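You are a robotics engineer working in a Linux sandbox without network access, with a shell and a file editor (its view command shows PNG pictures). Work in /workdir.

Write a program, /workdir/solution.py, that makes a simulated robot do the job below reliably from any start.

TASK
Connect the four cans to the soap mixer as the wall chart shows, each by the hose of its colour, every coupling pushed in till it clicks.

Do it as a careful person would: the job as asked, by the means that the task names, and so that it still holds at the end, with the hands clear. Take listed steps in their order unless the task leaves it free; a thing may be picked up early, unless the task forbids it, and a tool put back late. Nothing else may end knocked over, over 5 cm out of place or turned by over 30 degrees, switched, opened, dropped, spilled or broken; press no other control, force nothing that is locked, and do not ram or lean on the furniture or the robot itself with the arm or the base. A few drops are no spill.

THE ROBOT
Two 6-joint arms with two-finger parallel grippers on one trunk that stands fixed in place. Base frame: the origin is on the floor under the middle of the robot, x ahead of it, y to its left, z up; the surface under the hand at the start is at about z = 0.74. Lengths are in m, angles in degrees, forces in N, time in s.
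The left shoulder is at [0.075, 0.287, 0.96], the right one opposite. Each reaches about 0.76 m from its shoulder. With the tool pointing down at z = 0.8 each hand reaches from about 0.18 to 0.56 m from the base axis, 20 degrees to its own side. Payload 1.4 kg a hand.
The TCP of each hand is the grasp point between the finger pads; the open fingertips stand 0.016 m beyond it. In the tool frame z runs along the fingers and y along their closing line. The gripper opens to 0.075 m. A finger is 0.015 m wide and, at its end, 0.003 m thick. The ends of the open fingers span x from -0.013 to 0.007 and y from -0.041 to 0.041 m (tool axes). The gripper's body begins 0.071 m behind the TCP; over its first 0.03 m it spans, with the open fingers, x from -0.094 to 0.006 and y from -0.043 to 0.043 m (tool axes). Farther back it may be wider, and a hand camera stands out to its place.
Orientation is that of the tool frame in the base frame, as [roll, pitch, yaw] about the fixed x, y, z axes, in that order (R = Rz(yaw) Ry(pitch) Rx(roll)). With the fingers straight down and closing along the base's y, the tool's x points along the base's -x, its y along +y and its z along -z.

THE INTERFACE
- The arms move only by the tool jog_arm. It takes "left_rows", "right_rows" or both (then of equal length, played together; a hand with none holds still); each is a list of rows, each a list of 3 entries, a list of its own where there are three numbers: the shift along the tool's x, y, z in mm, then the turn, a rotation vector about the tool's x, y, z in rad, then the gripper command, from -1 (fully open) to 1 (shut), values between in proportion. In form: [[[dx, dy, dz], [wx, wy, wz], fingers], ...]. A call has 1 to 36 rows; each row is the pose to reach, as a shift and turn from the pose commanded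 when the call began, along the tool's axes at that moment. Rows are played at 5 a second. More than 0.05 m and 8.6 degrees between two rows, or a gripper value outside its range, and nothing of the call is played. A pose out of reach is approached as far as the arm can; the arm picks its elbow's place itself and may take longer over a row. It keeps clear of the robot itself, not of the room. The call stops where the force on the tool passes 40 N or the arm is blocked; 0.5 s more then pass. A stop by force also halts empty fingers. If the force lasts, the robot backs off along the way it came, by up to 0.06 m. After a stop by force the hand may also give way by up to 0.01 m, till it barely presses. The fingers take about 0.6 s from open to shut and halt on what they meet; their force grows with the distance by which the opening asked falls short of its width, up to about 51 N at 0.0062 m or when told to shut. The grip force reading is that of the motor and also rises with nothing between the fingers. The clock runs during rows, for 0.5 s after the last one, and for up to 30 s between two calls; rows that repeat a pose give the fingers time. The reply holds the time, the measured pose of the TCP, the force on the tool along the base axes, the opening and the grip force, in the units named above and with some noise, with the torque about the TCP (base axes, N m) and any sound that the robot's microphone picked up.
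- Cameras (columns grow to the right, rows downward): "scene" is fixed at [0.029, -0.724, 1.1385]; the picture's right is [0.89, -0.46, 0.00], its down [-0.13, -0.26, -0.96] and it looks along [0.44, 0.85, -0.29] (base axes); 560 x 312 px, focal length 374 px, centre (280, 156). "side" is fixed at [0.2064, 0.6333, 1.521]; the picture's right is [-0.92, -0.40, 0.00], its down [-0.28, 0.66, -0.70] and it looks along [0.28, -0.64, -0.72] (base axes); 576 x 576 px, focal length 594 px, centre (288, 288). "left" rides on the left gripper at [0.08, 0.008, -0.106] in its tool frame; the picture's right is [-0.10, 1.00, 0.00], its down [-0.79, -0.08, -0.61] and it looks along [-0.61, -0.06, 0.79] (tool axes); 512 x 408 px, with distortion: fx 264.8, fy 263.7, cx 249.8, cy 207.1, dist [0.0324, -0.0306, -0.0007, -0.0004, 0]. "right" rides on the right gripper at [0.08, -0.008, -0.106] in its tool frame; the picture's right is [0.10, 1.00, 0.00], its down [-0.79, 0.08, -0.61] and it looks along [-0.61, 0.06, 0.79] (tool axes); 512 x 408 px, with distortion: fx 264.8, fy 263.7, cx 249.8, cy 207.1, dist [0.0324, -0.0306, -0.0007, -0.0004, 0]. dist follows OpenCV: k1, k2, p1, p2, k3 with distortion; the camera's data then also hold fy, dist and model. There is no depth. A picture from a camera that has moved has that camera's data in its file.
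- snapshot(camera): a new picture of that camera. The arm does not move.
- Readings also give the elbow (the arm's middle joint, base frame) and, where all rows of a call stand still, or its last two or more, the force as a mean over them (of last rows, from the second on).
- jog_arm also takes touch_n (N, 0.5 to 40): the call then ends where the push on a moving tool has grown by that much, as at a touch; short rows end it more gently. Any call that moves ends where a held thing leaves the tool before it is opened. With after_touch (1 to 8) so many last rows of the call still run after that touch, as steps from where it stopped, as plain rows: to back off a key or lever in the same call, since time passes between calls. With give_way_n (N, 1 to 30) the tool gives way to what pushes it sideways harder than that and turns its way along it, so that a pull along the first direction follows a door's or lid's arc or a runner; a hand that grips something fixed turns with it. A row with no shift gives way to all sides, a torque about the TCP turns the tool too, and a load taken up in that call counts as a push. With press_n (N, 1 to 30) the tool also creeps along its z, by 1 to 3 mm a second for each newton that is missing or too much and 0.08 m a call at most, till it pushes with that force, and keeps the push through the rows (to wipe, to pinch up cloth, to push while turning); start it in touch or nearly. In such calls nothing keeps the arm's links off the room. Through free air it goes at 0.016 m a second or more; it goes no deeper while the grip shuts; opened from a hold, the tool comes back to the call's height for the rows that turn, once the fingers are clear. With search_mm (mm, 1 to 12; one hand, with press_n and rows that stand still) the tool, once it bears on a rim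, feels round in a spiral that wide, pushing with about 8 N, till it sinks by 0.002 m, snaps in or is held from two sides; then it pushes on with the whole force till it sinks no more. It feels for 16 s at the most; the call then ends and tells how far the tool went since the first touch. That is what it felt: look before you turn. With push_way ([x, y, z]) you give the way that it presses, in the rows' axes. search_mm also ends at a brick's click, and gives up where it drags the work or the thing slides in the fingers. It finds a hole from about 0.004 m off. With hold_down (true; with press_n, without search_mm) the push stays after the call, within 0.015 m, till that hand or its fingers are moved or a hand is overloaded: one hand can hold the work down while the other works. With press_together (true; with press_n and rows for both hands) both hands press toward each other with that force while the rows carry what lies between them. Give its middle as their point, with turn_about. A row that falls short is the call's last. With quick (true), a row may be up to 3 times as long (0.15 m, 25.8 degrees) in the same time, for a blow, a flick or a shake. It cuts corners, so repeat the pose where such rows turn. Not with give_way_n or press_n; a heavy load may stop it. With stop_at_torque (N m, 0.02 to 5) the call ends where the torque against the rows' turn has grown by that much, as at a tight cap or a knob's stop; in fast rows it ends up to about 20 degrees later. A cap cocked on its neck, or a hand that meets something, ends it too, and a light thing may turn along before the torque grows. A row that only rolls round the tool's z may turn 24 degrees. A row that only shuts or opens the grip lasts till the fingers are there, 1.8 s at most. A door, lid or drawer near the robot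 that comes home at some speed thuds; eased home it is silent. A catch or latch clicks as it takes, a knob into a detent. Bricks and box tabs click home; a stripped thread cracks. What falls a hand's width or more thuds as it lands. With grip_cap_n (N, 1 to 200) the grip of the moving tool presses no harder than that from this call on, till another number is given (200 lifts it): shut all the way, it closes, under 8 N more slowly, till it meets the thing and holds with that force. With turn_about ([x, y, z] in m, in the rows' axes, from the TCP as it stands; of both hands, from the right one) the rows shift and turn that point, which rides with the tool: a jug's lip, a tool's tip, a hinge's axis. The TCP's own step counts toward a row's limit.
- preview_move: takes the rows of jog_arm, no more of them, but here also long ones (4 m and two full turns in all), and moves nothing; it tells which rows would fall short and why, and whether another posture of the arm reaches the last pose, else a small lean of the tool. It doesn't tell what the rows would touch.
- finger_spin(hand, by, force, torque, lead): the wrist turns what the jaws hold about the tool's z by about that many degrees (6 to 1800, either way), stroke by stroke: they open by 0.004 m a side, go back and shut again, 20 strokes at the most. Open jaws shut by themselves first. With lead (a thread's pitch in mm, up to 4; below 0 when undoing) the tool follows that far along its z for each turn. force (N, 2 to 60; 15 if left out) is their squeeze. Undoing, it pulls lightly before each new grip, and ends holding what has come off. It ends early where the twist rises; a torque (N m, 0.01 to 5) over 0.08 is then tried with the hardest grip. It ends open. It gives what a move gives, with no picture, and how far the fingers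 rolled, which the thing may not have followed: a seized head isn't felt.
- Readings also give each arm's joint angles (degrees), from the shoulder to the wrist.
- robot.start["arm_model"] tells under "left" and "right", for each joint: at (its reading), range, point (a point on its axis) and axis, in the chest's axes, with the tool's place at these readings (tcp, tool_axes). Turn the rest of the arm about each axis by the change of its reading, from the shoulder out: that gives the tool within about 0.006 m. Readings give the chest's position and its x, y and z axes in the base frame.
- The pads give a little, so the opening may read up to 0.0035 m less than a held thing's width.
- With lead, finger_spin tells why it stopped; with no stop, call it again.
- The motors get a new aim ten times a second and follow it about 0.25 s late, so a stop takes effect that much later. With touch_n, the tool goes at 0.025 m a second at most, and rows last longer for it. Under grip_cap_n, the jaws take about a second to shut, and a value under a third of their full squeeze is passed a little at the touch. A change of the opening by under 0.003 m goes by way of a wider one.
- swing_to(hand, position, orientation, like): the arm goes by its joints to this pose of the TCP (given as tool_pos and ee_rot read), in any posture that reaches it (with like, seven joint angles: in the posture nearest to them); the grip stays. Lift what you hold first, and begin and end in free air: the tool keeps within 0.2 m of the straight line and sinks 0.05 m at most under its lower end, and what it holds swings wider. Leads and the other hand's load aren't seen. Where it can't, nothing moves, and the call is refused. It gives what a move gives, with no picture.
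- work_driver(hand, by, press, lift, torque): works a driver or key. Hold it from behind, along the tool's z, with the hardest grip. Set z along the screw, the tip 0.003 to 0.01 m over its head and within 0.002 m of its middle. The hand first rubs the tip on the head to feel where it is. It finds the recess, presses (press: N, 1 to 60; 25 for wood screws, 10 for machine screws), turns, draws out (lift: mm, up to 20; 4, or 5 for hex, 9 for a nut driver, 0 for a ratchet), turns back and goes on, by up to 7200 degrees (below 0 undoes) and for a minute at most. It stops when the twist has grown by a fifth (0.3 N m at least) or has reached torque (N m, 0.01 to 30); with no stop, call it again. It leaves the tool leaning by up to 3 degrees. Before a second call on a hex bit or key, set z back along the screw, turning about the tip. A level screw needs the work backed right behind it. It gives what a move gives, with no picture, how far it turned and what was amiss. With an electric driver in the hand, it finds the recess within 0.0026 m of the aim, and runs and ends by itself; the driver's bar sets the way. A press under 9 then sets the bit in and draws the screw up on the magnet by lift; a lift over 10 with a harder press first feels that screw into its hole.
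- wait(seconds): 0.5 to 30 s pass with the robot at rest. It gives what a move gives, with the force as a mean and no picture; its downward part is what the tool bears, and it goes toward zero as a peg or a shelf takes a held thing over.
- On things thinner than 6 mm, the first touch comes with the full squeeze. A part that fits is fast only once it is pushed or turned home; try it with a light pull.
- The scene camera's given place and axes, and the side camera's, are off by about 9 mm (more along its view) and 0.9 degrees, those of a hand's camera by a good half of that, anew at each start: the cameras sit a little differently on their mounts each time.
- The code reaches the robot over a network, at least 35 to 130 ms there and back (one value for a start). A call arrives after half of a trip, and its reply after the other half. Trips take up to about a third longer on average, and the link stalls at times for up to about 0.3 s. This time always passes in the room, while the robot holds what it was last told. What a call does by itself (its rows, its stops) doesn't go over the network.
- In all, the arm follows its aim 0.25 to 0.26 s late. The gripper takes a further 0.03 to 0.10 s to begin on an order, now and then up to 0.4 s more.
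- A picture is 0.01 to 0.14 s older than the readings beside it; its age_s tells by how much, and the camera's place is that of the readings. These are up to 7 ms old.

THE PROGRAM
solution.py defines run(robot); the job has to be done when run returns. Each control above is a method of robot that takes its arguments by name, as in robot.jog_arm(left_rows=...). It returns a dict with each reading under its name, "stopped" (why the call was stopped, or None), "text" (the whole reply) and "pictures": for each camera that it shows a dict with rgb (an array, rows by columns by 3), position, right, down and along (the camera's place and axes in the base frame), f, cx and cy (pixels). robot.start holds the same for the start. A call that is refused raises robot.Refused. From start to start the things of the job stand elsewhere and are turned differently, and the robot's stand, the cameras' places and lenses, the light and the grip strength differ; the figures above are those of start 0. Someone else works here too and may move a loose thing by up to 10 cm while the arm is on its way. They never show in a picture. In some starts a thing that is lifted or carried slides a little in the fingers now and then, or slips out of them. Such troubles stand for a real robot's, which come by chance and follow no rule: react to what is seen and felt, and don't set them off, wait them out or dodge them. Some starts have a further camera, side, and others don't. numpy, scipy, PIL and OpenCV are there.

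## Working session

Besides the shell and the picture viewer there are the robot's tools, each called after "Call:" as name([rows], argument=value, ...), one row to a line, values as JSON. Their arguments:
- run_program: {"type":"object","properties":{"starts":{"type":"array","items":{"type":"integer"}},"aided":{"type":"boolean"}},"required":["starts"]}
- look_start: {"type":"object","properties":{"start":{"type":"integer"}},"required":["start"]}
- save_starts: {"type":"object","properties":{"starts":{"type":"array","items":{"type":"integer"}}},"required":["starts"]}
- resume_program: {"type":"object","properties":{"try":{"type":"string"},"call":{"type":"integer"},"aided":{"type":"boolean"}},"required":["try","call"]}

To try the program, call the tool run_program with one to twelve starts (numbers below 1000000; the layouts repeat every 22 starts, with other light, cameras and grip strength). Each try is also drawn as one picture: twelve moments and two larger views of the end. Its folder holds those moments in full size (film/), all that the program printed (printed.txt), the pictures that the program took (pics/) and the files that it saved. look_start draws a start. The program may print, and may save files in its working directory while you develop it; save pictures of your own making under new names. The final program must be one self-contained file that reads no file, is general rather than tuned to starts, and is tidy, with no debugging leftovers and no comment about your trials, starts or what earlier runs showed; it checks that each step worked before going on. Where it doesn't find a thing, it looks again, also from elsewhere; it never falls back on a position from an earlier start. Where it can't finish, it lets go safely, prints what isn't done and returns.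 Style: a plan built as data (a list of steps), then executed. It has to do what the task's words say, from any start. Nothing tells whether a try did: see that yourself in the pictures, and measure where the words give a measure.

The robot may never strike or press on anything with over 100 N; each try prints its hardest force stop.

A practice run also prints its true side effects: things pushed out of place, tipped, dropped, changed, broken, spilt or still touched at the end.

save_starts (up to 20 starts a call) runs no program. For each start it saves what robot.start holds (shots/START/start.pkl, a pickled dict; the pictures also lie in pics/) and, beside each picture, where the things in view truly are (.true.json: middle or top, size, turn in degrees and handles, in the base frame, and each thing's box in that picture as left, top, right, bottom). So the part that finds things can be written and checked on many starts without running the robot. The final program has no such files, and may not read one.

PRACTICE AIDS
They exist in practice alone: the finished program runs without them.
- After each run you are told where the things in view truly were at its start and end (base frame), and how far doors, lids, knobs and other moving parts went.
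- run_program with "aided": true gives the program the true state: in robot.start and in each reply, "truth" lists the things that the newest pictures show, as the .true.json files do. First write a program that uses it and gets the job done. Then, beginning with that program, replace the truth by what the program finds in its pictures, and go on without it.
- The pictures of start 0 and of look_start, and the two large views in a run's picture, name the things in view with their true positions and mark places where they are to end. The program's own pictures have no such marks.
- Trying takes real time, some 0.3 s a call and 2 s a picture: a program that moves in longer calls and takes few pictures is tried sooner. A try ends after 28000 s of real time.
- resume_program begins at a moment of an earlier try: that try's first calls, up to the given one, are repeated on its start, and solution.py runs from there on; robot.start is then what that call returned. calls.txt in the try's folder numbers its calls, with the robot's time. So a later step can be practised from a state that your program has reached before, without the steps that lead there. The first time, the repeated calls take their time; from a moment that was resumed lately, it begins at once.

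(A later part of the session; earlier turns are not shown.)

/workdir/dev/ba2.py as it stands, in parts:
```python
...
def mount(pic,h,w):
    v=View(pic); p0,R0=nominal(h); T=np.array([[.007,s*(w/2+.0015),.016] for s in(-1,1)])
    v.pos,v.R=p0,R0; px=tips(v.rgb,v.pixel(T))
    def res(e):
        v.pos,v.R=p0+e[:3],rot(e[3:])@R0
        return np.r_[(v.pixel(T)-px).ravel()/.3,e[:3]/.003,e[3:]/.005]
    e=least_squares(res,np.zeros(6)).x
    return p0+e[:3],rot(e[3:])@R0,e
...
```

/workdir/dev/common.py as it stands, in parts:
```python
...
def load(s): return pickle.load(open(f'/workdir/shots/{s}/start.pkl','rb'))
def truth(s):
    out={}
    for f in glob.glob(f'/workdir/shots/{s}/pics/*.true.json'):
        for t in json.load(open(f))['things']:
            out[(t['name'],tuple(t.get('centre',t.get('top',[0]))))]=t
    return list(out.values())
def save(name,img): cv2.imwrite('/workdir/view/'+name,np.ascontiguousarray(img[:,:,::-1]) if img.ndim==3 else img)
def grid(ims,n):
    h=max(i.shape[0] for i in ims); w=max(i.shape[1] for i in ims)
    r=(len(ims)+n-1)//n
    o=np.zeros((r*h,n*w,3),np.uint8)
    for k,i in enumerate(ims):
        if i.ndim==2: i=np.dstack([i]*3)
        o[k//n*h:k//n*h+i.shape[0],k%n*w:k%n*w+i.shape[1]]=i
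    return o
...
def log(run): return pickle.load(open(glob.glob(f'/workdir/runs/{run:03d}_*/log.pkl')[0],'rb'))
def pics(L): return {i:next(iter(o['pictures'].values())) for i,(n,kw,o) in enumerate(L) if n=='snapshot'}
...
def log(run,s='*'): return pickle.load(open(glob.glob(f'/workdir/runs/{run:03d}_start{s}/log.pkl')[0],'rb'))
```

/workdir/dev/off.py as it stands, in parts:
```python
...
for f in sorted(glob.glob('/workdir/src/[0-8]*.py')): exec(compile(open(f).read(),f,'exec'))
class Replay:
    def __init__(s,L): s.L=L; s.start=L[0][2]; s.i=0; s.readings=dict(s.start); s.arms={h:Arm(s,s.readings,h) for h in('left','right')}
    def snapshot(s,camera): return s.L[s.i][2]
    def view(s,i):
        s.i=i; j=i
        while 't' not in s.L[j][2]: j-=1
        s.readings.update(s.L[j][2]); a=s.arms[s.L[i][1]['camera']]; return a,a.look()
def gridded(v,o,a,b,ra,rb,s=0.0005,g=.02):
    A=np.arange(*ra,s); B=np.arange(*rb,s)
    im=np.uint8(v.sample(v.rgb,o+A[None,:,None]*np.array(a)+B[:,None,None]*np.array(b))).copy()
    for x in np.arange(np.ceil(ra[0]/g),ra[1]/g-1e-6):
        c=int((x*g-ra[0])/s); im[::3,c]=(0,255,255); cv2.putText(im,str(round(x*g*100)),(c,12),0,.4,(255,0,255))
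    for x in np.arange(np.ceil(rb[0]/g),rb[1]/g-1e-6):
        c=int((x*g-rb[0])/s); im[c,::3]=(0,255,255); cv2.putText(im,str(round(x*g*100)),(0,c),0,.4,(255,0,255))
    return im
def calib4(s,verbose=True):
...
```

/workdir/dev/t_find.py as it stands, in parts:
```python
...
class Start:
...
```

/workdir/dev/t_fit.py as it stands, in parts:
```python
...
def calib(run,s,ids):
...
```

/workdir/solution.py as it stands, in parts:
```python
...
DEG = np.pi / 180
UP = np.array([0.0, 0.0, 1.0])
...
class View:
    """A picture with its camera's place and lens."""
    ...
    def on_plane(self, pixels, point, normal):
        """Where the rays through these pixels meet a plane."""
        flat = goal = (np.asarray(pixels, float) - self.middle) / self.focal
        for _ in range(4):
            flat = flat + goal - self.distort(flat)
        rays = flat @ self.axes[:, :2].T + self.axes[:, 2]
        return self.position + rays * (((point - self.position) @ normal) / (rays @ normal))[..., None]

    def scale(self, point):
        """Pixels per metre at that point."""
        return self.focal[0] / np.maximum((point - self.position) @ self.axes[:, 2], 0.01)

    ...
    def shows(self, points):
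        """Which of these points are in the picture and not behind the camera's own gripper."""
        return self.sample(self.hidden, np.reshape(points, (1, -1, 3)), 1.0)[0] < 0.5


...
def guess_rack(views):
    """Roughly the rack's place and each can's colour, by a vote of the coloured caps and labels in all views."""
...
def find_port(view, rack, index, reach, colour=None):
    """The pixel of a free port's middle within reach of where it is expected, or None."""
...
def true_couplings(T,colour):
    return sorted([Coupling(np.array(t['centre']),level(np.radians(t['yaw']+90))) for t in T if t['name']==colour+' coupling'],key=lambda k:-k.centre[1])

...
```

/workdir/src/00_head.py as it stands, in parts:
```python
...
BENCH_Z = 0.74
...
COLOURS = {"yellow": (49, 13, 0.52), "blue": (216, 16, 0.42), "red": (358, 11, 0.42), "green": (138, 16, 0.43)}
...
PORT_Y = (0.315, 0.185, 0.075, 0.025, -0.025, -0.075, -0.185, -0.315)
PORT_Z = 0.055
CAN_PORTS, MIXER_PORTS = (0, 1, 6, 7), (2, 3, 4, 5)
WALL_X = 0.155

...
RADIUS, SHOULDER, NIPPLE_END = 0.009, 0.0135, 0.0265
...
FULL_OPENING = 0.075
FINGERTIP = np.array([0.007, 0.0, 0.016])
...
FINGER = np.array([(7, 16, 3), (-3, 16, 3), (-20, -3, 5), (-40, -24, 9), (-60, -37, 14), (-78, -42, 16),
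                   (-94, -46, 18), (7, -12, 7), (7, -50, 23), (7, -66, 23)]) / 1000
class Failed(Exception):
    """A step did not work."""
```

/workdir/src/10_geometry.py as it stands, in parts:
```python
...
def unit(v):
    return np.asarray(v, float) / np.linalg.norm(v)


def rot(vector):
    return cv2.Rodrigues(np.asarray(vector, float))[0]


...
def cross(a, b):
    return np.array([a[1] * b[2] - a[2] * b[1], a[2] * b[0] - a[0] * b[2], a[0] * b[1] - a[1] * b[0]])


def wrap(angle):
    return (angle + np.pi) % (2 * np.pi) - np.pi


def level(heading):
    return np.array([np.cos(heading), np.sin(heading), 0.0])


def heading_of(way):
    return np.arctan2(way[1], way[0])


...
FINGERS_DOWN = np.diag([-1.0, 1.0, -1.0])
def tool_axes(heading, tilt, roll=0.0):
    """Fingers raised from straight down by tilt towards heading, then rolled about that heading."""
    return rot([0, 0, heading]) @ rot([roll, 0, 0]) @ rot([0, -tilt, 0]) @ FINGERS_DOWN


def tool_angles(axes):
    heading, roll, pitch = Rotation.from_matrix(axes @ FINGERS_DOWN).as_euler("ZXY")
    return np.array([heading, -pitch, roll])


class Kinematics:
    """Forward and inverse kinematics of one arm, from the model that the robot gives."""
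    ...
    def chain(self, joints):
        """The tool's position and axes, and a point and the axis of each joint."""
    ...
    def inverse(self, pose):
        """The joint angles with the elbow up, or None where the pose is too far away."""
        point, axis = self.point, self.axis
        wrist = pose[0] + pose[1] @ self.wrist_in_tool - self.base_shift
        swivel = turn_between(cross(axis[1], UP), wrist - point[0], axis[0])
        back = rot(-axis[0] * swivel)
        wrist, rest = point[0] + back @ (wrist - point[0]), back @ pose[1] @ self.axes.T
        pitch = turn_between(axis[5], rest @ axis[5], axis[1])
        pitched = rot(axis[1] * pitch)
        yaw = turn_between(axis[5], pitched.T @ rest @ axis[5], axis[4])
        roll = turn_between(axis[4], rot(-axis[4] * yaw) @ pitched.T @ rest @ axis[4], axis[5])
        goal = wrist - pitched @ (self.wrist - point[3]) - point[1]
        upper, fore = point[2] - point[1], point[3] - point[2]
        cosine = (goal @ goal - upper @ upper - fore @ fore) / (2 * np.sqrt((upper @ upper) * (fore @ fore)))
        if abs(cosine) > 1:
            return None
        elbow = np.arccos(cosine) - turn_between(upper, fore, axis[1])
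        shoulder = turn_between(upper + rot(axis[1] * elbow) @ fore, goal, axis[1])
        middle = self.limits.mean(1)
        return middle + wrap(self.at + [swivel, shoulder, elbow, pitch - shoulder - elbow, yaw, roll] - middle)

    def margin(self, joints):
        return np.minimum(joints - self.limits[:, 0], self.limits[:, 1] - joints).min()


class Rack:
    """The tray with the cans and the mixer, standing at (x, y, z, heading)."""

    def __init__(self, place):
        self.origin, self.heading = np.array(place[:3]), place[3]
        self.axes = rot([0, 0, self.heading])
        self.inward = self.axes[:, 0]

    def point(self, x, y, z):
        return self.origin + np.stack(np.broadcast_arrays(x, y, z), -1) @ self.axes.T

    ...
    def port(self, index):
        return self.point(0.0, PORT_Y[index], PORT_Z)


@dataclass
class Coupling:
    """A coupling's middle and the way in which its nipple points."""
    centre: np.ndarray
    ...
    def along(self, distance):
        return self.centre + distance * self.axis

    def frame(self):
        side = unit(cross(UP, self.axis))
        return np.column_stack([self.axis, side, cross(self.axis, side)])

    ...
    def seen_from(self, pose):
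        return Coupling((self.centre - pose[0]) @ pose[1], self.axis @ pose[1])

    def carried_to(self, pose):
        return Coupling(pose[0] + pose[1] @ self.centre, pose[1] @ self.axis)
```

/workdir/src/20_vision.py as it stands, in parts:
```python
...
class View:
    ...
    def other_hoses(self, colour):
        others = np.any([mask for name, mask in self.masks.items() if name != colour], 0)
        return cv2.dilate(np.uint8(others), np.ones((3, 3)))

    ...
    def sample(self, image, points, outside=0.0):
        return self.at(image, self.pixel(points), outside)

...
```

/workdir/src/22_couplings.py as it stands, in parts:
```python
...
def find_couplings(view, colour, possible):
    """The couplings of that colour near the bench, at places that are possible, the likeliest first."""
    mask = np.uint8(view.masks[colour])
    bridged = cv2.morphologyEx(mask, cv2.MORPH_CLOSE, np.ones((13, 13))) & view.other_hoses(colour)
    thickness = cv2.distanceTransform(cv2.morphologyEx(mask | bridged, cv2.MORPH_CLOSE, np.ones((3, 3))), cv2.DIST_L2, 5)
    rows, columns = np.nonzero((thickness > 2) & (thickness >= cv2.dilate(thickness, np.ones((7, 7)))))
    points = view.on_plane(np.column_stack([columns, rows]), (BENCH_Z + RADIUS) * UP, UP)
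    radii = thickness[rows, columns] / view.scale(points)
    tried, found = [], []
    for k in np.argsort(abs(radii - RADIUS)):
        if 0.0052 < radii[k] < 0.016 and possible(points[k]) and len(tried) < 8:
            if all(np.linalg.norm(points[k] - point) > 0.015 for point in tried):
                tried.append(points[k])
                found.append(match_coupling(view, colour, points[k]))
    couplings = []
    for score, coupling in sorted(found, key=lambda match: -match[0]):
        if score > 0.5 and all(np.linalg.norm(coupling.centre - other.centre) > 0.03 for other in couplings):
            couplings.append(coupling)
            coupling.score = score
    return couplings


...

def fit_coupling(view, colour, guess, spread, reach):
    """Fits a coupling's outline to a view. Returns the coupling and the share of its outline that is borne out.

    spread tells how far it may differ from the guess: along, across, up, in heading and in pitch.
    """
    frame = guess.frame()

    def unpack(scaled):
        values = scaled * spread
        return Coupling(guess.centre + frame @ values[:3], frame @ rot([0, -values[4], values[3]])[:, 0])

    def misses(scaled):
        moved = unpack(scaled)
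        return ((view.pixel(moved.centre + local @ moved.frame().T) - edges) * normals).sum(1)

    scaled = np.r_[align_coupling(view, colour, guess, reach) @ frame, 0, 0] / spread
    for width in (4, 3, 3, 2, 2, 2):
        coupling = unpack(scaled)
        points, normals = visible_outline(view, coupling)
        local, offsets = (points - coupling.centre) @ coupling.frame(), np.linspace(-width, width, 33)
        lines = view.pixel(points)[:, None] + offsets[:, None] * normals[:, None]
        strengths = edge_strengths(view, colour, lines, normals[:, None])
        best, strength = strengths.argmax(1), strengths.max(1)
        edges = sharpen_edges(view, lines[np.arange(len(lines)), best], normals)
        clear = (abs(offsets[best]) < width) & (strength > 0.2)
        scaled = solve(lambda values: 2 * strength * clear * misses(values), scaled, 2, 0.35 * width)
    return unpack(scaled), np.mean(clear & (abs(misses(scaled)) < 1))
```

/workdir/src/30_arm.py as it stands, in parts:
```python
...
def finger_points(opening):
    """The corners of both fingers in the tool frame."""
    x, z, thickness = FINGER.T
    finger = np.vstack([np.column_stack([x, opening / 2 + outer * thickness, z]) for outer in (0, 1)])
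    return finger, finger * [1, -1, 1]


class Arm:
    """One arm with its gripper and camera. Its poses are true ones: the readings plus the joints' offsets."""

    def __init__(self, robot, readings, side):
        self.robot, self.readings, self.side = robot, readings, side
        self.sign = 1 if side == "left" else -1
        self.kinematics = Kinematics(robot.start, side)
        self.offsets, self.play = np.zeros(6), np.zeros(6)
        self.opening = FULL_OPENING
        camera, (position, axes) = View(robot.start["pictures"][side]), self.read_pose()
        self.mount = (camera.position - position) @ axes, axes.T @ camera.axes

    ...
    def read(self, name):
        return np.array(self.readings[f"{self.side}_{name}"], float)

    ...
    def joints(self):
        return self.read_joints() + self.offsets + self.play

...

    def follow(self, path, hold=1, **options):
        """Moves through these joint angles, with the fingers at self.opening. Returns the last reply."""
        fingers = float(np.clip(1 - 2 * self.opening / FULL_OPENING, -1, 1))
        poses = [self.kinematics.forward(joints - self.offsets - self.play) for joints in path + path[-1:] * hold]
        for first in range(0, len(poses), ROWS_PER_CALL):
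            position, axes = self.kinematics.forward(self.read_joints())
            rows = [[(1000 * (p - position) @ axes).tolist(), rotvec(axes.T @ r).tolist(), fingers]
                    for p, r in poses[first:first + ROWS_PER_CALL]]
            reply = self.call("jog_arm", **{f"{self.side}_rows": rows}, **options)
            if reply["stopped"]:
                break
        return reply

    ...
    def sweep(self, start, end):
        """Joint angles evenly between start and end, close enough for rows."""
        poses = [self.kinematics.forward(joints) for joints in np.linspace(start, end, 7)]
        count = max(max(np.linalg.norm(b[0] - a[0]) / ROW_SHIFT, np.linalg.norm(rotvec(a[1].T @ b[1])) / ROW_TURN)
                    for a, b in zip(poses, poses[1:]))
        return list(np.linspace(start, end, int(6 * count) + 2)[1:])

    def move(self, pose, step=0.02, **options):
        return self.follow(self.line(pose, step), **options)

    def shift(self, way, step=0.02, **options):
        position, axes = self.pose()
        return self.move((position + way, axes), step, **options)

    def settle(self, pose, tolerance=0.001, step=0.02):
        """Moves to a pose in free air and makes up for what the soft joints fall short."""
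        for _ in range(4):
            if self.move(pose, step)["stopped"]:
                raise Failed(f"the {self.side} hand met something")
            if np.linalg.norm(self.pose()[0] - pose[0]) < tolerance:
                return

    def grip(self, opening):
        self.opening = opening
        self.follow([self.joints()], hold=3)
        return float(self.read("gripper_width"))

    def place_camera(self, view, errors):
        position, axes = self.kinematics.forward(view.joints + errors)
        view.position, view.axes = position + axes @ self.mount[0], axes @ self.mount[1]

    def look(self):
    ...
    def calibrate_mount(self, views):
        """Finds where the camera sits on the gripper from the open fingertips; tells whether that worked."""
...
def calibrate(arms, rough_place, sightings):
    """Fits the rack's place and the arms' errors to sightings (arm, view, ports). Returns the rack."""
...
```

View /workdir/start0/pics/000_side.png

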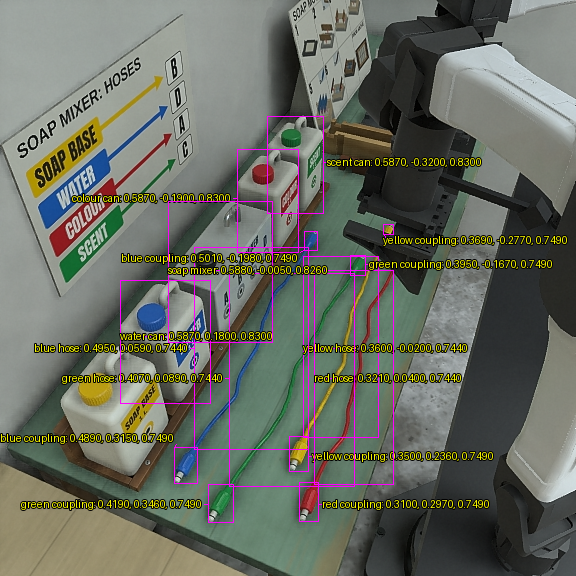

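View /workdir/runs/005_start0/film.png

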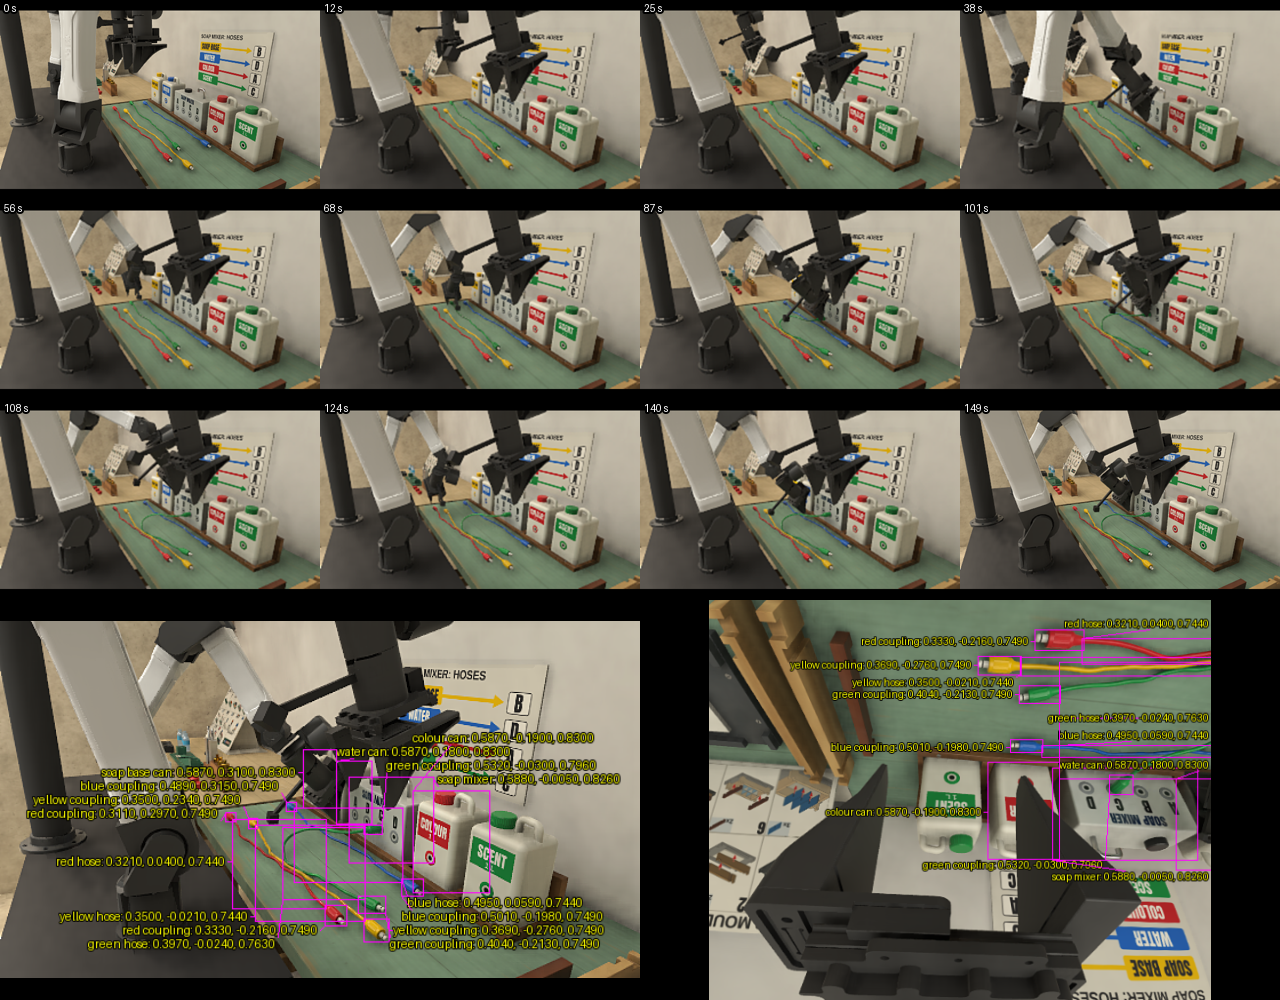

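```bash
cd /workdir/dev && cat t_ba5.py | head -40; python3 - <<'E'
from off import *
st=load(0)
for h in ('left','right'):
    k=Kinematics(st,h); print(k.limits/DEG,k.at/DEG); print(k.point,k.axis,k.wrist,k.wrist_in_tool)
E
```

```text
from t_find import *
from multiprocessing import Pool
D=pickle.load(open('obs4.pkl','rb'))
G={'tip':[.008]*3,'toolT':[.005]*3,'toolR':[.04]*3,'baseT':[.006]*3,'baseR':[.04]*3,'flex':[.03]*3,'gain':[.015]*6,'links':[.004]*3,'tiltB':[.02]*2}
M=[['tip'],['tip','toolT'],['toolR'],['tip','baseT'],['tip','baseR'],['tip','flex'],['tip','gain'],['tip','links'],['tip','tiltB']]
def job(key):
    s,h=key; off0,mount,obs=D[key]; st=load(s); a=Arm(Start(st),dict(st),h); v=a.look(); K=a.kinematics; out=[]
    for m in M:
        ex=np.concatenate([G[k] for k in m]); n=len(ex); sp=np.r_[ex,JOINT_OFFSET,np.tile(JOINT_PLAY,len(obs))]
        def f(x):
            z=x*sp; e=z[n:].reshape(-1,6); R=[]; g={k:np.zeros(len(G[k])) for k in G}; j=0
            for k in m: g[k]=z[j:j+len(G[k])]; j+=len(G[k])
            for (i,q,P,C),p in zip(obs,e[1:]):
                dq=e[0]+p+g['gain']*(q-K.at)
                if 'flex' in m:
                    t,A,pts,ax=K.chain(q); w=t+A@[-.03,0,-.1]
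                    for k in (1,2,3): dq[k]+=g['flex'][k-1]*(cross(w-pts[k],-UP)@ax[k])/.3
                t,A,pts,ax=K.chain(q+dq)
                if 'links' in m: t=t+sum(g['links'][k]*unit(pts[k+2]-pts[k+1]) for k in range(3))
                if 'tiltB' in m: B=rot([*g['tiltB'],0]); t=pts[0]+B@(t-pts[0]); A=B@A
                t=t+A@g['toolT']+g['baseT']; A=rot(g['baseR'])@A@rot(g['tip']+g['toolR'])
                v.position,v.axes=t+A@mount[0],A@mount[1]
                X=np.array([o[0] for o in P+C]); px=np.array([o[1] for o in P+C]); w=np.array([.0003]*len(P)+[.0007]*len(C))
                R.append(((v.pixel(X)-px)/(.3+w*v.scale(X))[:,None]).ravel())
            return np.concatenate(R)
        x=solve(f,np.zeros(len(sp)),4); z=x*sp
        out.append((x@x+(f(x)**2).sum(),z[:n],z[n:n+6]))
    return out
if __name__=='__main__':
    R=Pool(2).map(job,list(D)); print(M)
    for k,o in zip(D,R): print(k,np.round([c[0] for c in o]))
    tot=np.sum([[c[0] for c in o] for o in R],0); print(tot)
    for b in np.argsort(tot)[:2]:
        print(M[b])
        for k,o in zip(D,R): print(k,np.round(o[b][1]*1000,1),np.round(o[b][2]/DEG,1))
[[-148.  173.]
 [ -88.  118.]
 [   2.  175.]
 [ -88.   88.]
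 [   2.  178.]
 [-118.  118.]] [40.49 10.49 81.71 88.17 90.34 40.11]
[[0.0599 0.3001 0.919 ]
 [0.0751 0.2871 0.9599]
 [0.1117 0.2559 1.2195]
 [0.2996 0.0954 1.2701]
 [0.3293 0.0701 1.1958]
 [0.2992 0.0961 1.1608]] [[ 0.      0.     -1.    ]
 [ 0.6493  0.7605  0.    ]
 [ 0.6493  0.7605  0.    ]
 [ 0.6493  0.7605  0.    ]
 [ 0.7605 -0.6493 -0.0064]
 [ 0.001  -0.0087  1.    ]] [0.2992 0.0958 1.1961] [-0.044   0.     -0.1663]
[[-148.  173.]
 [ -88.  118.]
 [   2.  175.]
 [ -88.   88.]
 [   2.  178.]
 [-118.  118.]] [38.88  6.96 85.73 87.22 90.22 38.61]
[[ 0.0599 -0.2999  0.919 ]
 [ 0.0755 -0.2873  0.9599]
 [ 0.1004 -0.2672  1.222 ]
 [ 0.2931 -0.1119  1.2704]
 [ 0.3239 -0.087   1.1965]
 [ 0.2933 -0.1119  1.1611]] [[ 0.      0.      1.    ]
 [-0.6277  0.7785  0.    ]
 [-0.6277  0.7785  0.    ]
 [-0.6277  0.7785  0.    ]
 [-0.7785 -0.6277 -0.0016]
 [ 0.0037 -0.002  -1.    ]] [ 0.2932 -0.1118  1.1964] [-0.044   0.     -0.1664]
```

```bash
cd /workdir/dev && cat > t_wall.py <<'E'
from t_fit import *
L,r,rack=calib(6,0,[(4,6,8,10,12,14),(17,19,21,23,25,27)])
V=[r.view(i)[1] for i in (4,17)]
for X in (.095,.1,.105,.11,.115,.12,.125):
    y=np.arange(.16,-.16,-.001); z=np.arange(.35,.23,-.001)
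    a,b=[v.sample(v.rgb,rack.point(X,y[None],z[:,None])) for v in V]
    print(X,np.corrcoef(a.ravel(),b.ravel())[0,1])
ims=[gridded(v,rack.point(.11,0,0),-rack.axes[:,1],-UP,(-.2,.2),(-.4,-.17),.0007) for v in V]
ims+=[gridded(r.view(i)[1],rack.point(0,0,0),-rack.axes[:,1],-UP,(-.14,.14),(-.15,0),.0005) for i in (6,14,23,27)]
ims+=[np.uint8(v.rgb)[::-1,::-1] for v in V]
save('a.png',grid(ims,2))
E
python3 t_wall.py
```

```text
rack [-0.0485  4.8122 -1.6615 -2.6931]
0.095 0.11575426816758269
0.1 0.1720613269957274
0.105 0.23031429634971468
0.11 0.2912563764580434
0.115 0.33624728740882887
0.12 0.3361453710282626
0.125 0.348252361309861
```

View /workdir/view/a.png

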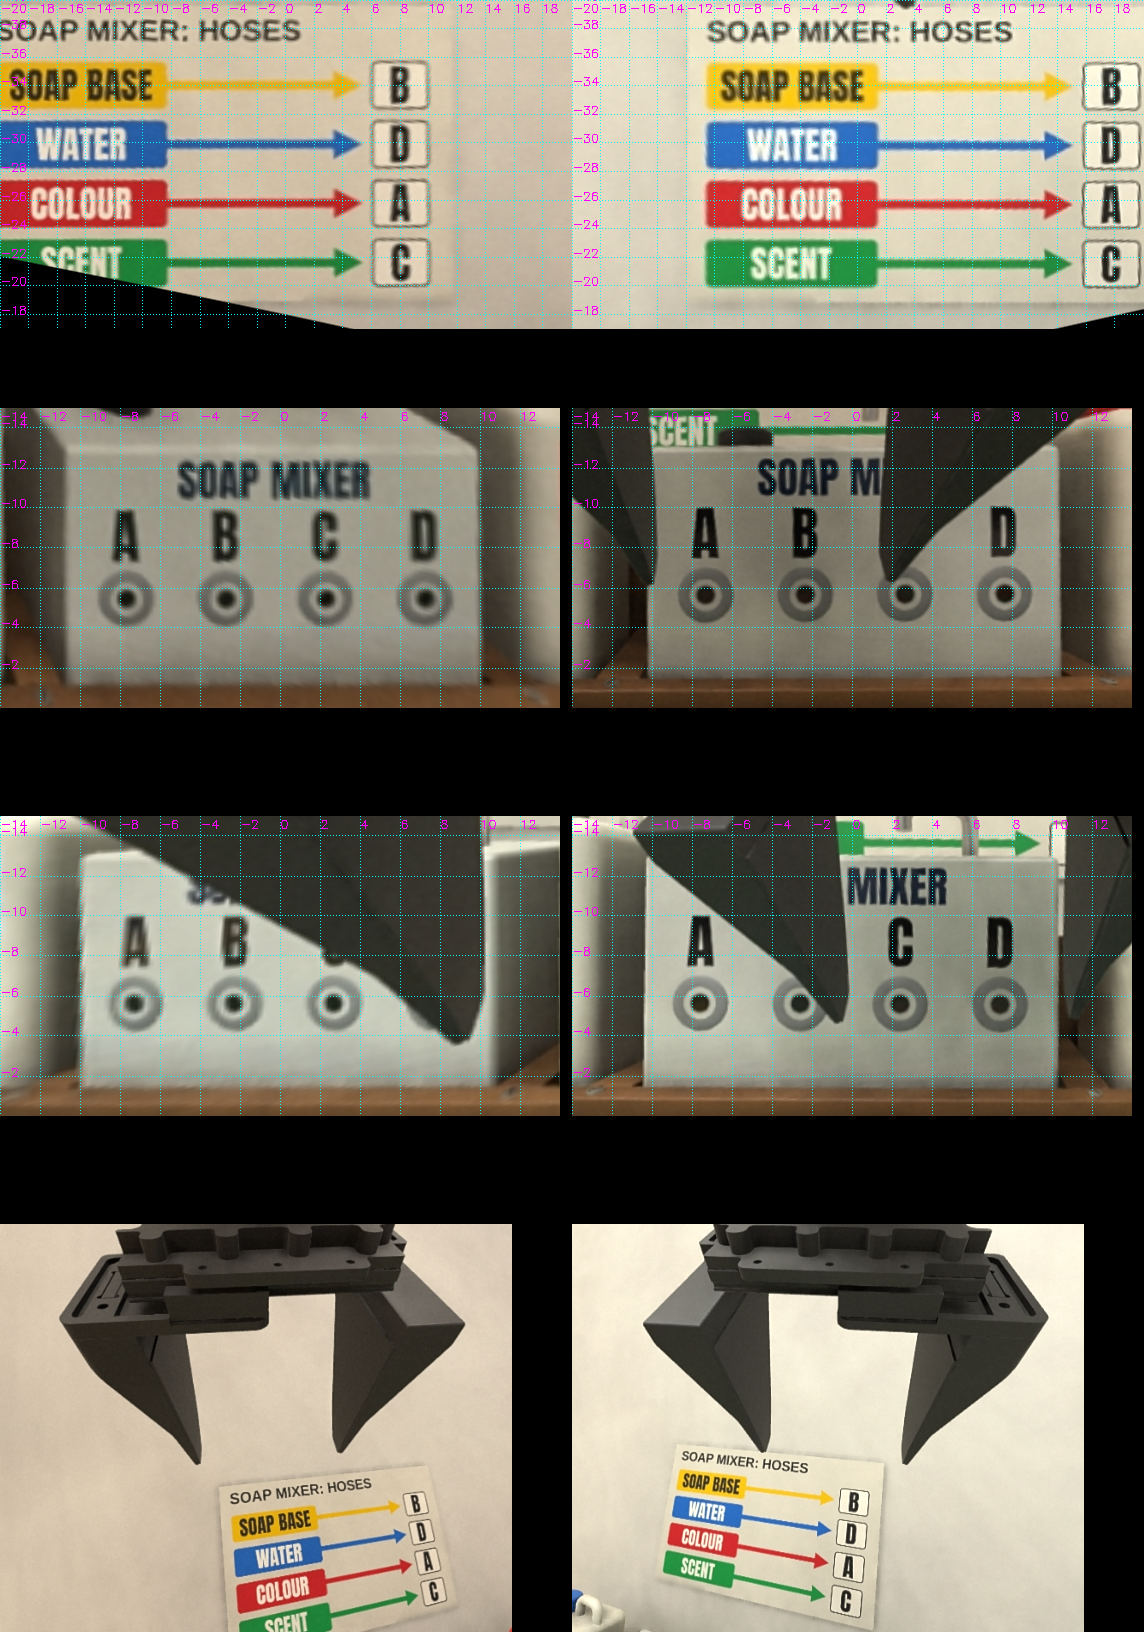

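```bash
cd /workdir/dev && sed -i 's/for X in (.095.*/for X in np.arange(.17,.24,.005):/; s/rack.point(.11,0,0)/rack.point(.2,0,0)/; s/(-.2,.2),(-.4,-.17),.0007/(-.24,.24),(-.42,-.1),.0009/' t_wall.py && sed -i '/^ims+=/d' t_wall.py && python3 t_wall.py
```

```text
rack [-0.0485  4.8122 -1.6615 -2.6931]
0.17 0.5707089232409064
0.17500000000000002 0.5772100711070145
0.18000000000000002 0.6326935153967705
0.18500000000000003 0.6381108820745812
0.19000000000000003 0.6625059420933109
0.19500000000000003 0.6983178541784124
0.20000000000000004 0.7725041060431944
0.20500000000000004 0.8457304804748164
0.21000000000000005 0.9420753048190434
0.21500000000000005 0.7973237754154823
0.22000000000000006 0.7517470484255824
0.22500000000000006 0.7254652098480754
0.23000000000000007 0.6992400309770838
0.23500000000000007 0.6604231508841197
```

View /workdir/view/a.png

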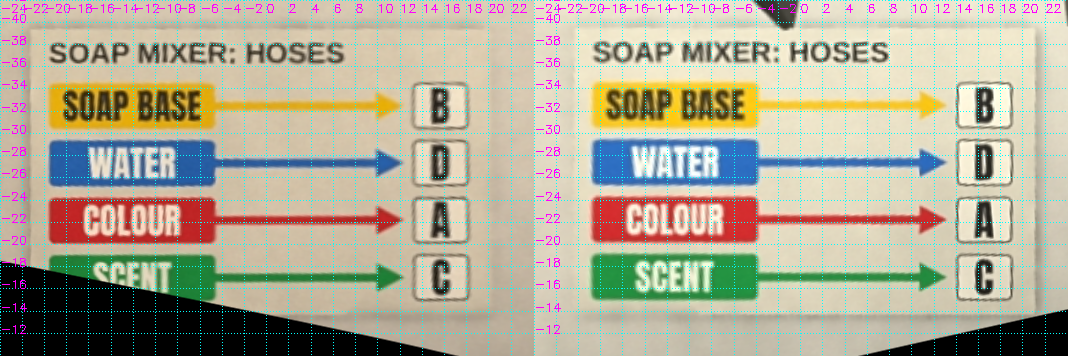

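```bash
cd /workdir && cp -r src dev/src_old && python3 - <<'E'
import re
def sub(f,a,b):
    s=open(f).read(); assert a in s,(f,a); open(f,'w').write(s.replace(a,b))
sub('src/00_head.py','WALL_X = 0.155','WALL_X = 0.21')
sub('src/10_geometry.py','''    def frame(self):
        side = unit(cross(UP, self.axis))''','''    def moved(self, shift):
        return Coupling(self.centre + shift, self.axis)

    def frame(self, up=UP):
        side = unit(cross(up, self.axis))''')
sub('src/10_geometry.py','''        return self.point(0.0, PORT_Y[index], PORT_Z)
''','''        return self.point(0.0, PORT_Y[index], PORT_Z)

    def seat(self, index):
        """A coupling that is home in that port."""
        return Coupling(self.port(index) - SHOULDER * self.inward, self.inward)
''')
sub('src/10_geometry.py','''        return Coupling(pose[0] + pose[1] @ self.centre, pose[1] @ self.axis)
''','''        return Coupling(pose[0] + pose[1] @ self.centre, pose[1] @ self.axis)


def hold_of(tilt, roll=0.0, way=1, ahead=0.0105):
    """A coupling in the tool frame, as fingers at that tilt and roll take it from the bench.

    Its nipple points away from the camera (way 1) or towards it (-1); its middle lies ahead of the fingertips.
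    """
    forward, down = np.array([-np.cos(tilt), 0, np.sin(tilt)]), np.array([np.sin(tilt), 0, np.cos(tilt)])
    depth = (0.008 - 0.01 * abs(np.sin(roll))) / np.cos(roll) + min(0.01 * np.sin(tilt), 0)
    return Coupling(FINGERTIP - depth * down + ahead * forward, way * forward)


def pose_for(held, goal, roll=0.0):
    """The tool's pose that brings a held coupling to goal, with the hand rolled about it from upright."""
    axes = goal.frame() @ rot([roll, 0, 0]) @ held.frame(-UP).T
    return goal.centre - axes @ held.centre, axes


def shifted(pose, shift):
    return pose[0] + shift, pose[1]
''')
sub('src/10_geometry.py','''def tool_angles(axes):
    heading, roll, pitch = Rotation.from_matrix(axes @ FINGERS_DOWN).as_euler("ZXY")
    return np.array([heading, -pitch, roll])


''','')
sub('src/10_geometry.py','if abs(cosine) > 1:','if abs(cosine) > 0.96:')
sub('src/22_couplings.py','            coupling.score = score\n','')
sub('src/22_couplings.py','def fit_coupling(view, colour, guess, spread, reach):','def fit_coupling(view, colour, guess, spread, reach, up=UP):')
sub('src/22_couplings.py','    frame = guess.frame()\n','    frame, spread = guess.frame(up), np.array(spread)\n')
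s=open('src/30_arm.py').read()
s=s.replace('self.offsets, self.play = np.zeros(6), np.zeros(6)\n        self.opening = FULL_OPENING','self.offsets, self.opening, self.held = np.zeros(6), FULL_OPENING, None').replace(' + self.play','').replace(' - self.play','')
s=s.replace('''class Arm:
''','''def hand_balls(opening):
    """The hand as balls (x, y, z, radius) in the tool frame, the fingers' corners first."""
    body = itertools.product((0.006, -0.044, -0.094), (-0.043, 0, 0.043), (-0.071, -0.1), [0])
    motor = [(-0.044, 0, z, 0.034) for z in (-0.11, -0.14, -0.17)]
    camera = [(0.087, 0.008, -0.115, 0.019), (0.087, -0.008, -0.115, 0.019), (0.04, 0, -0.12, 0.012)]
    return np.vstack([np.pad(np.vstack(finger_points(opening)), ((0, 0), (0, 1))), list(body), motor, camera])


class Arm:
''')
s=s.replace('''    def follow(self''','''    def margin(self, joints):
        return min(self.kinematics.margin(joints), self.kinematics.margin(joints - self.offsets))

    def balls(self, joints, opening):
        """The hand, the wrist and the forearm as centres and radii."""
        position, axes, points, ways = self.kinematics.chain(joints)
        hand, wrist = hand_balls(opening), position + axes @ self.kinematics.wrist_in_tool
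        links = [wrist + reach * self.sign * ways[4] for reach in (0.04, 0.075)] + list(np.linspace(*points[2:4], 5))
        return np.vstack([position + hand[:, :3] @ axes.T, links]), np.r_[hand[:, 3], [0.038] * len(links)]

    def follow(self''')
open('src/30_arm.py','w').write(s)
E
cat > src/24_chart.py <<'E'

def upright(rack, x, y, z, width, height, step):
    """The points of an upright picture round (x, y, z) in the rack's frame, as seen from the front."""
    aside, above = (np.arange(size / 2, -size / 2, -step) for size in (width, height))
    return rack.point(x, y + aside[None, :], z + above[:, None])


def port_letters(views, rack):
    """The letter over each of the mixer's ports as a grey picture, from the nearest view that shows it."""
    letters = {}
    for port in MIXER_PORTS:
        points = upright(rack, 0.0, PORT_Y[port], 0.0855, 0.02, 0.03, 0.0008)
        around = upright(rack, 0.0, PORT_Y[port], 0.0855, 0.035, 0.045, 0.004)
        for view in sorted(views, key=lambda v: v.scale(rack.port(port))):
            if view.shows(around).all() and unit(rack.port(port) - view.position) @ rack.inward > 0.55:
                letters[port] = view.sample(view.smooth, points).mean(2)
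    return letters


def chart_scores(view, rack, letters):
    """How much the letter that each colour's arrow points at looks like each port's letter."""
    wall = upright(rack, WALL_X, 0.0, 0.26, 0.6, 0.3, 0.001)
    grey, scores = view.sample(view.rgb, wall).mean(2), {}
    for colour in COLOURS:
        mask = cv2.morphologyEx(np.uint8(view.sample(view.masks[colour], wall) > 0.5), cv2.MORPH_CLOSE, np.ones((1, 151)))
        count, labels, stats, _ = cv2.connectedComponentsWithStats(mask)
        for label in (k for k in range(1, count) if stats[k, cv2.CC_STAT_WIDTH] > 250):
            rows, columns = np.nonzero(labels == label)
            tip, row = columns.max(), int(rows[columns > columns.max() - 10].mean())
            box = cv2.getRectSubPix(grey, (50, 44), (tip + 39.0, row))
            for port, letter in letters.items():
                sizes = (cv2.resize(letter, None, fx=size, fy=size) for size in (0.94, 1.0, 1.06))
                scores[colour, port] = max(cv2.matchTemplate(box, one, cv2.TM_CCOEFF_NORMED).max() for one in sizes)
    return scores


def chart_ports(views, rack):
    """The mixer's port for each colour as the wall chart shows, or None where the views leave a doubt."""
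    letters = port_letters(views, rack)
    readings = [chart_scores(view, rack, letters) for view in views]
    scores = np.array([[max(reading.get((colour, port), 0) for reading in readings) for port in MIXER_PORTS]
                       for colour in COLOURS])
    note("chart", scores.round(2).tolist())  # dev
    second, best = sorted(itertools.permutations(range(4)), key=lambda order: scores[range(4), order].sum())[-2:]
    if scores[range(4), best].min() < 0.7 or scores[range(4), best].sum() < scores[range(4), second].sum() + 0.04:
        return None
    return {colour: MIXER_PORTS[k] for colour, k in zip(COLOURS, best)}

E
cat > src/40_room.py <<'E'

# ---------------------------------------------------------------- keeping clear

FAR = 9.0
# Boxes (lowest corner, highest corner) in the rack's frame.
FIXTURES = [
    ((0.0, -0.37, -FAR), (FAR, 0.37, 0.148)),  # the cans and the mixer
    ((0.02, -0.37, -FAR), (FAR, 0.37, 0.182)),  # their caps and handles
    ((-0.02, -0.385, -FAR), (FAR, 0.385, 0.02)),  # the tray
    ((WALL_X, -FAR, -FAR), (FAR, FAR, FAR)),  # the wall
    ((-FAR, 0.52, -FAR), (FAR, FAR, 0.12)),  # the workplace to the left
    ((-FAR, -FAR, -FAR), (FAR, -0.44, 0.03)),  # the workplace to the right, rising in steps
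    ((-FAR, -FAR, -FAR), (FAR, -0.48, 0.07)),
    ((-0.05, -FAR, -FAR), (FAR, -0.6, 0.4)),
]
ROBOT_STAND = [((-FAR, -0.44, -FAR), (0.165, 0.44, 0.86)), ((-FAR, -0.36, -FAR), (0.11, 0.36, 0.98))]
FINGER_BALLS = 4 * len(FINGER)


def box_gaps(points, boxes):
    """Each point's distance from the nearest box, below zero inside one."""
    low, high = np.array(boxes).transpose(1, 0, 2)
    beyond = np.maximum(low - points[:, None], points[:, None] - high)
    return (np.linalg.norm(np.maximum(beyond, 0), axis=2) + np.minimum(beyond.max(2), 0)).min(1)


class Room:
    """The rack, what is plugged into it, and the ways past them. One arm works while the other is parked."""

    def __init__(self, arms, rack):
        self.arms, self.rack = arms, rack
        self.plugged = {}
        self.parked = set()

    def clearance(self, arm, joints, opening):
        """The arm's least distance from anything hard, but for its fingers' from the bench."""
        centres, radii = arm.balls(joints, opening)
        local = self.rack.local(centres)
        couplings = [((-0.045, PORT_Y[k] - RADIUS, -FAR), (0, PORT_Y[k] + RADIUS, PORT_Z + RADIUS)) for k in self.plugged]
        gaps = np.minimum(box_gaps(local, FIXTURES + couplings), box_gaps(centres, ROBOT_STAND))
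        return min((gaps - radii).min(), (local[:, 2] - radii)[FINGER_BALLS:].min())

    def reach(self, arm, pose, opening, gap, margin=5 * DEG):
        """The joint angles for a pose that keeps this gap, or None."""
        joints = arm.kinematics.inverse(pose)
        if joints is None or arm.margin(joints) < margin or self.clearance(arm, joints, opening) < gap:
            return None
        return joints

    def route_gap(self, arm, corners):
        """The least clearance along a route, where passing low over the hoses counts as a small one."""
        path = np.vstack([np.linspace(a, b, 10)[1:] for a, b in zip(corners, corners[1:])])
        heights = [arm.kinematics.forward(joints)[0][2] for joints in [corners[0], *path]]
        dip = min(heights[0], heights[-1], BENCH_Z + 0.1) - min(heights)
        return min([self.clearance(arm, joints, arm.opening) for joints in path] + [0.035 - dip])

    def travel(self, arm, goal):
        """Moves an arm to these joint angles, by a detour if need be."""
        start = arm.joints()

        def drawn_back(joints):
            pose = arm.kinematics.forward(joints)
            ways = (up * UP - back * self.rack.inward for up, back in ((0.05, 0.05), (0.1, 0.0), (0.0, 0.08)))
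            found = (self.reach(arm, shifted(pose, way), arm.opening, 0.0, DEG) for way in ways)
            return [[]] + [[corner] for corner in found if corner is not None]

        wanted = min(0.02, *(self.clearance(arm, joints, arm.opening) - 0.002 for joints in (start, goal)))
        routes = []
        for first, last in itertools.product(drawn_back(start), drawn_back(goal)):
            corners = [start, *first, *last, goal]
            routes.append((self.route_gap(arm, corners), corners))
            if routes[-1][0] >= wanted:
                break
        gap, corners = max(routes, key=lambda route: route[0])
        note("travel", arm.side, len(corners), "gap %.3f of %.3f" % (gap, wanted), np.round(goal / DEG))  # dev
        if gap < min(wanted, 0.0):
            raise Failed(f"the {arm.side} arm finds no free way")
        self.parked.discard(arm)
        if arm.follow([joints for a, b in zip(corners, corners[1:]) for joints in arm.sweep(a, b)])["stopped"]:
            raise Failed(f"the {arm.side} arm was stopped on its way")

    def park(self, arm):
        if arm not in self.parked:
            arm.opening = FULL_OPENING
            pose = np.array([0.27, 0.47 * arm.sign, 1.03]), tool_axes(0.0, 25 * DEG)
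            self.travel(arm, arm.kinematics.inverse(pose))
            self.parked.add(arm)

    def go(self, arm, goal):
        for other in self.arms:
            if other is not arm:
                self.park(other)
        self.travel(arm, goal)

    def viewpoint(self, arm, target, distance, heading, tilt, gap=0.025):
        """Joint angles from which the hand's camera sees target, as nearly as asked as may be, or None."""
        sight = np.array([-np.sin(19 * DEG), 0, np.cos(19 * DEG)])
        changes = itertools.product(np.arange(-120, 121, 15) * DEG, np.arange(-20, 41, 10) * DEG,
                                    np.arange(-30, 31, 15) * DEG, (-0.15, 0, 0.15, 0.3))
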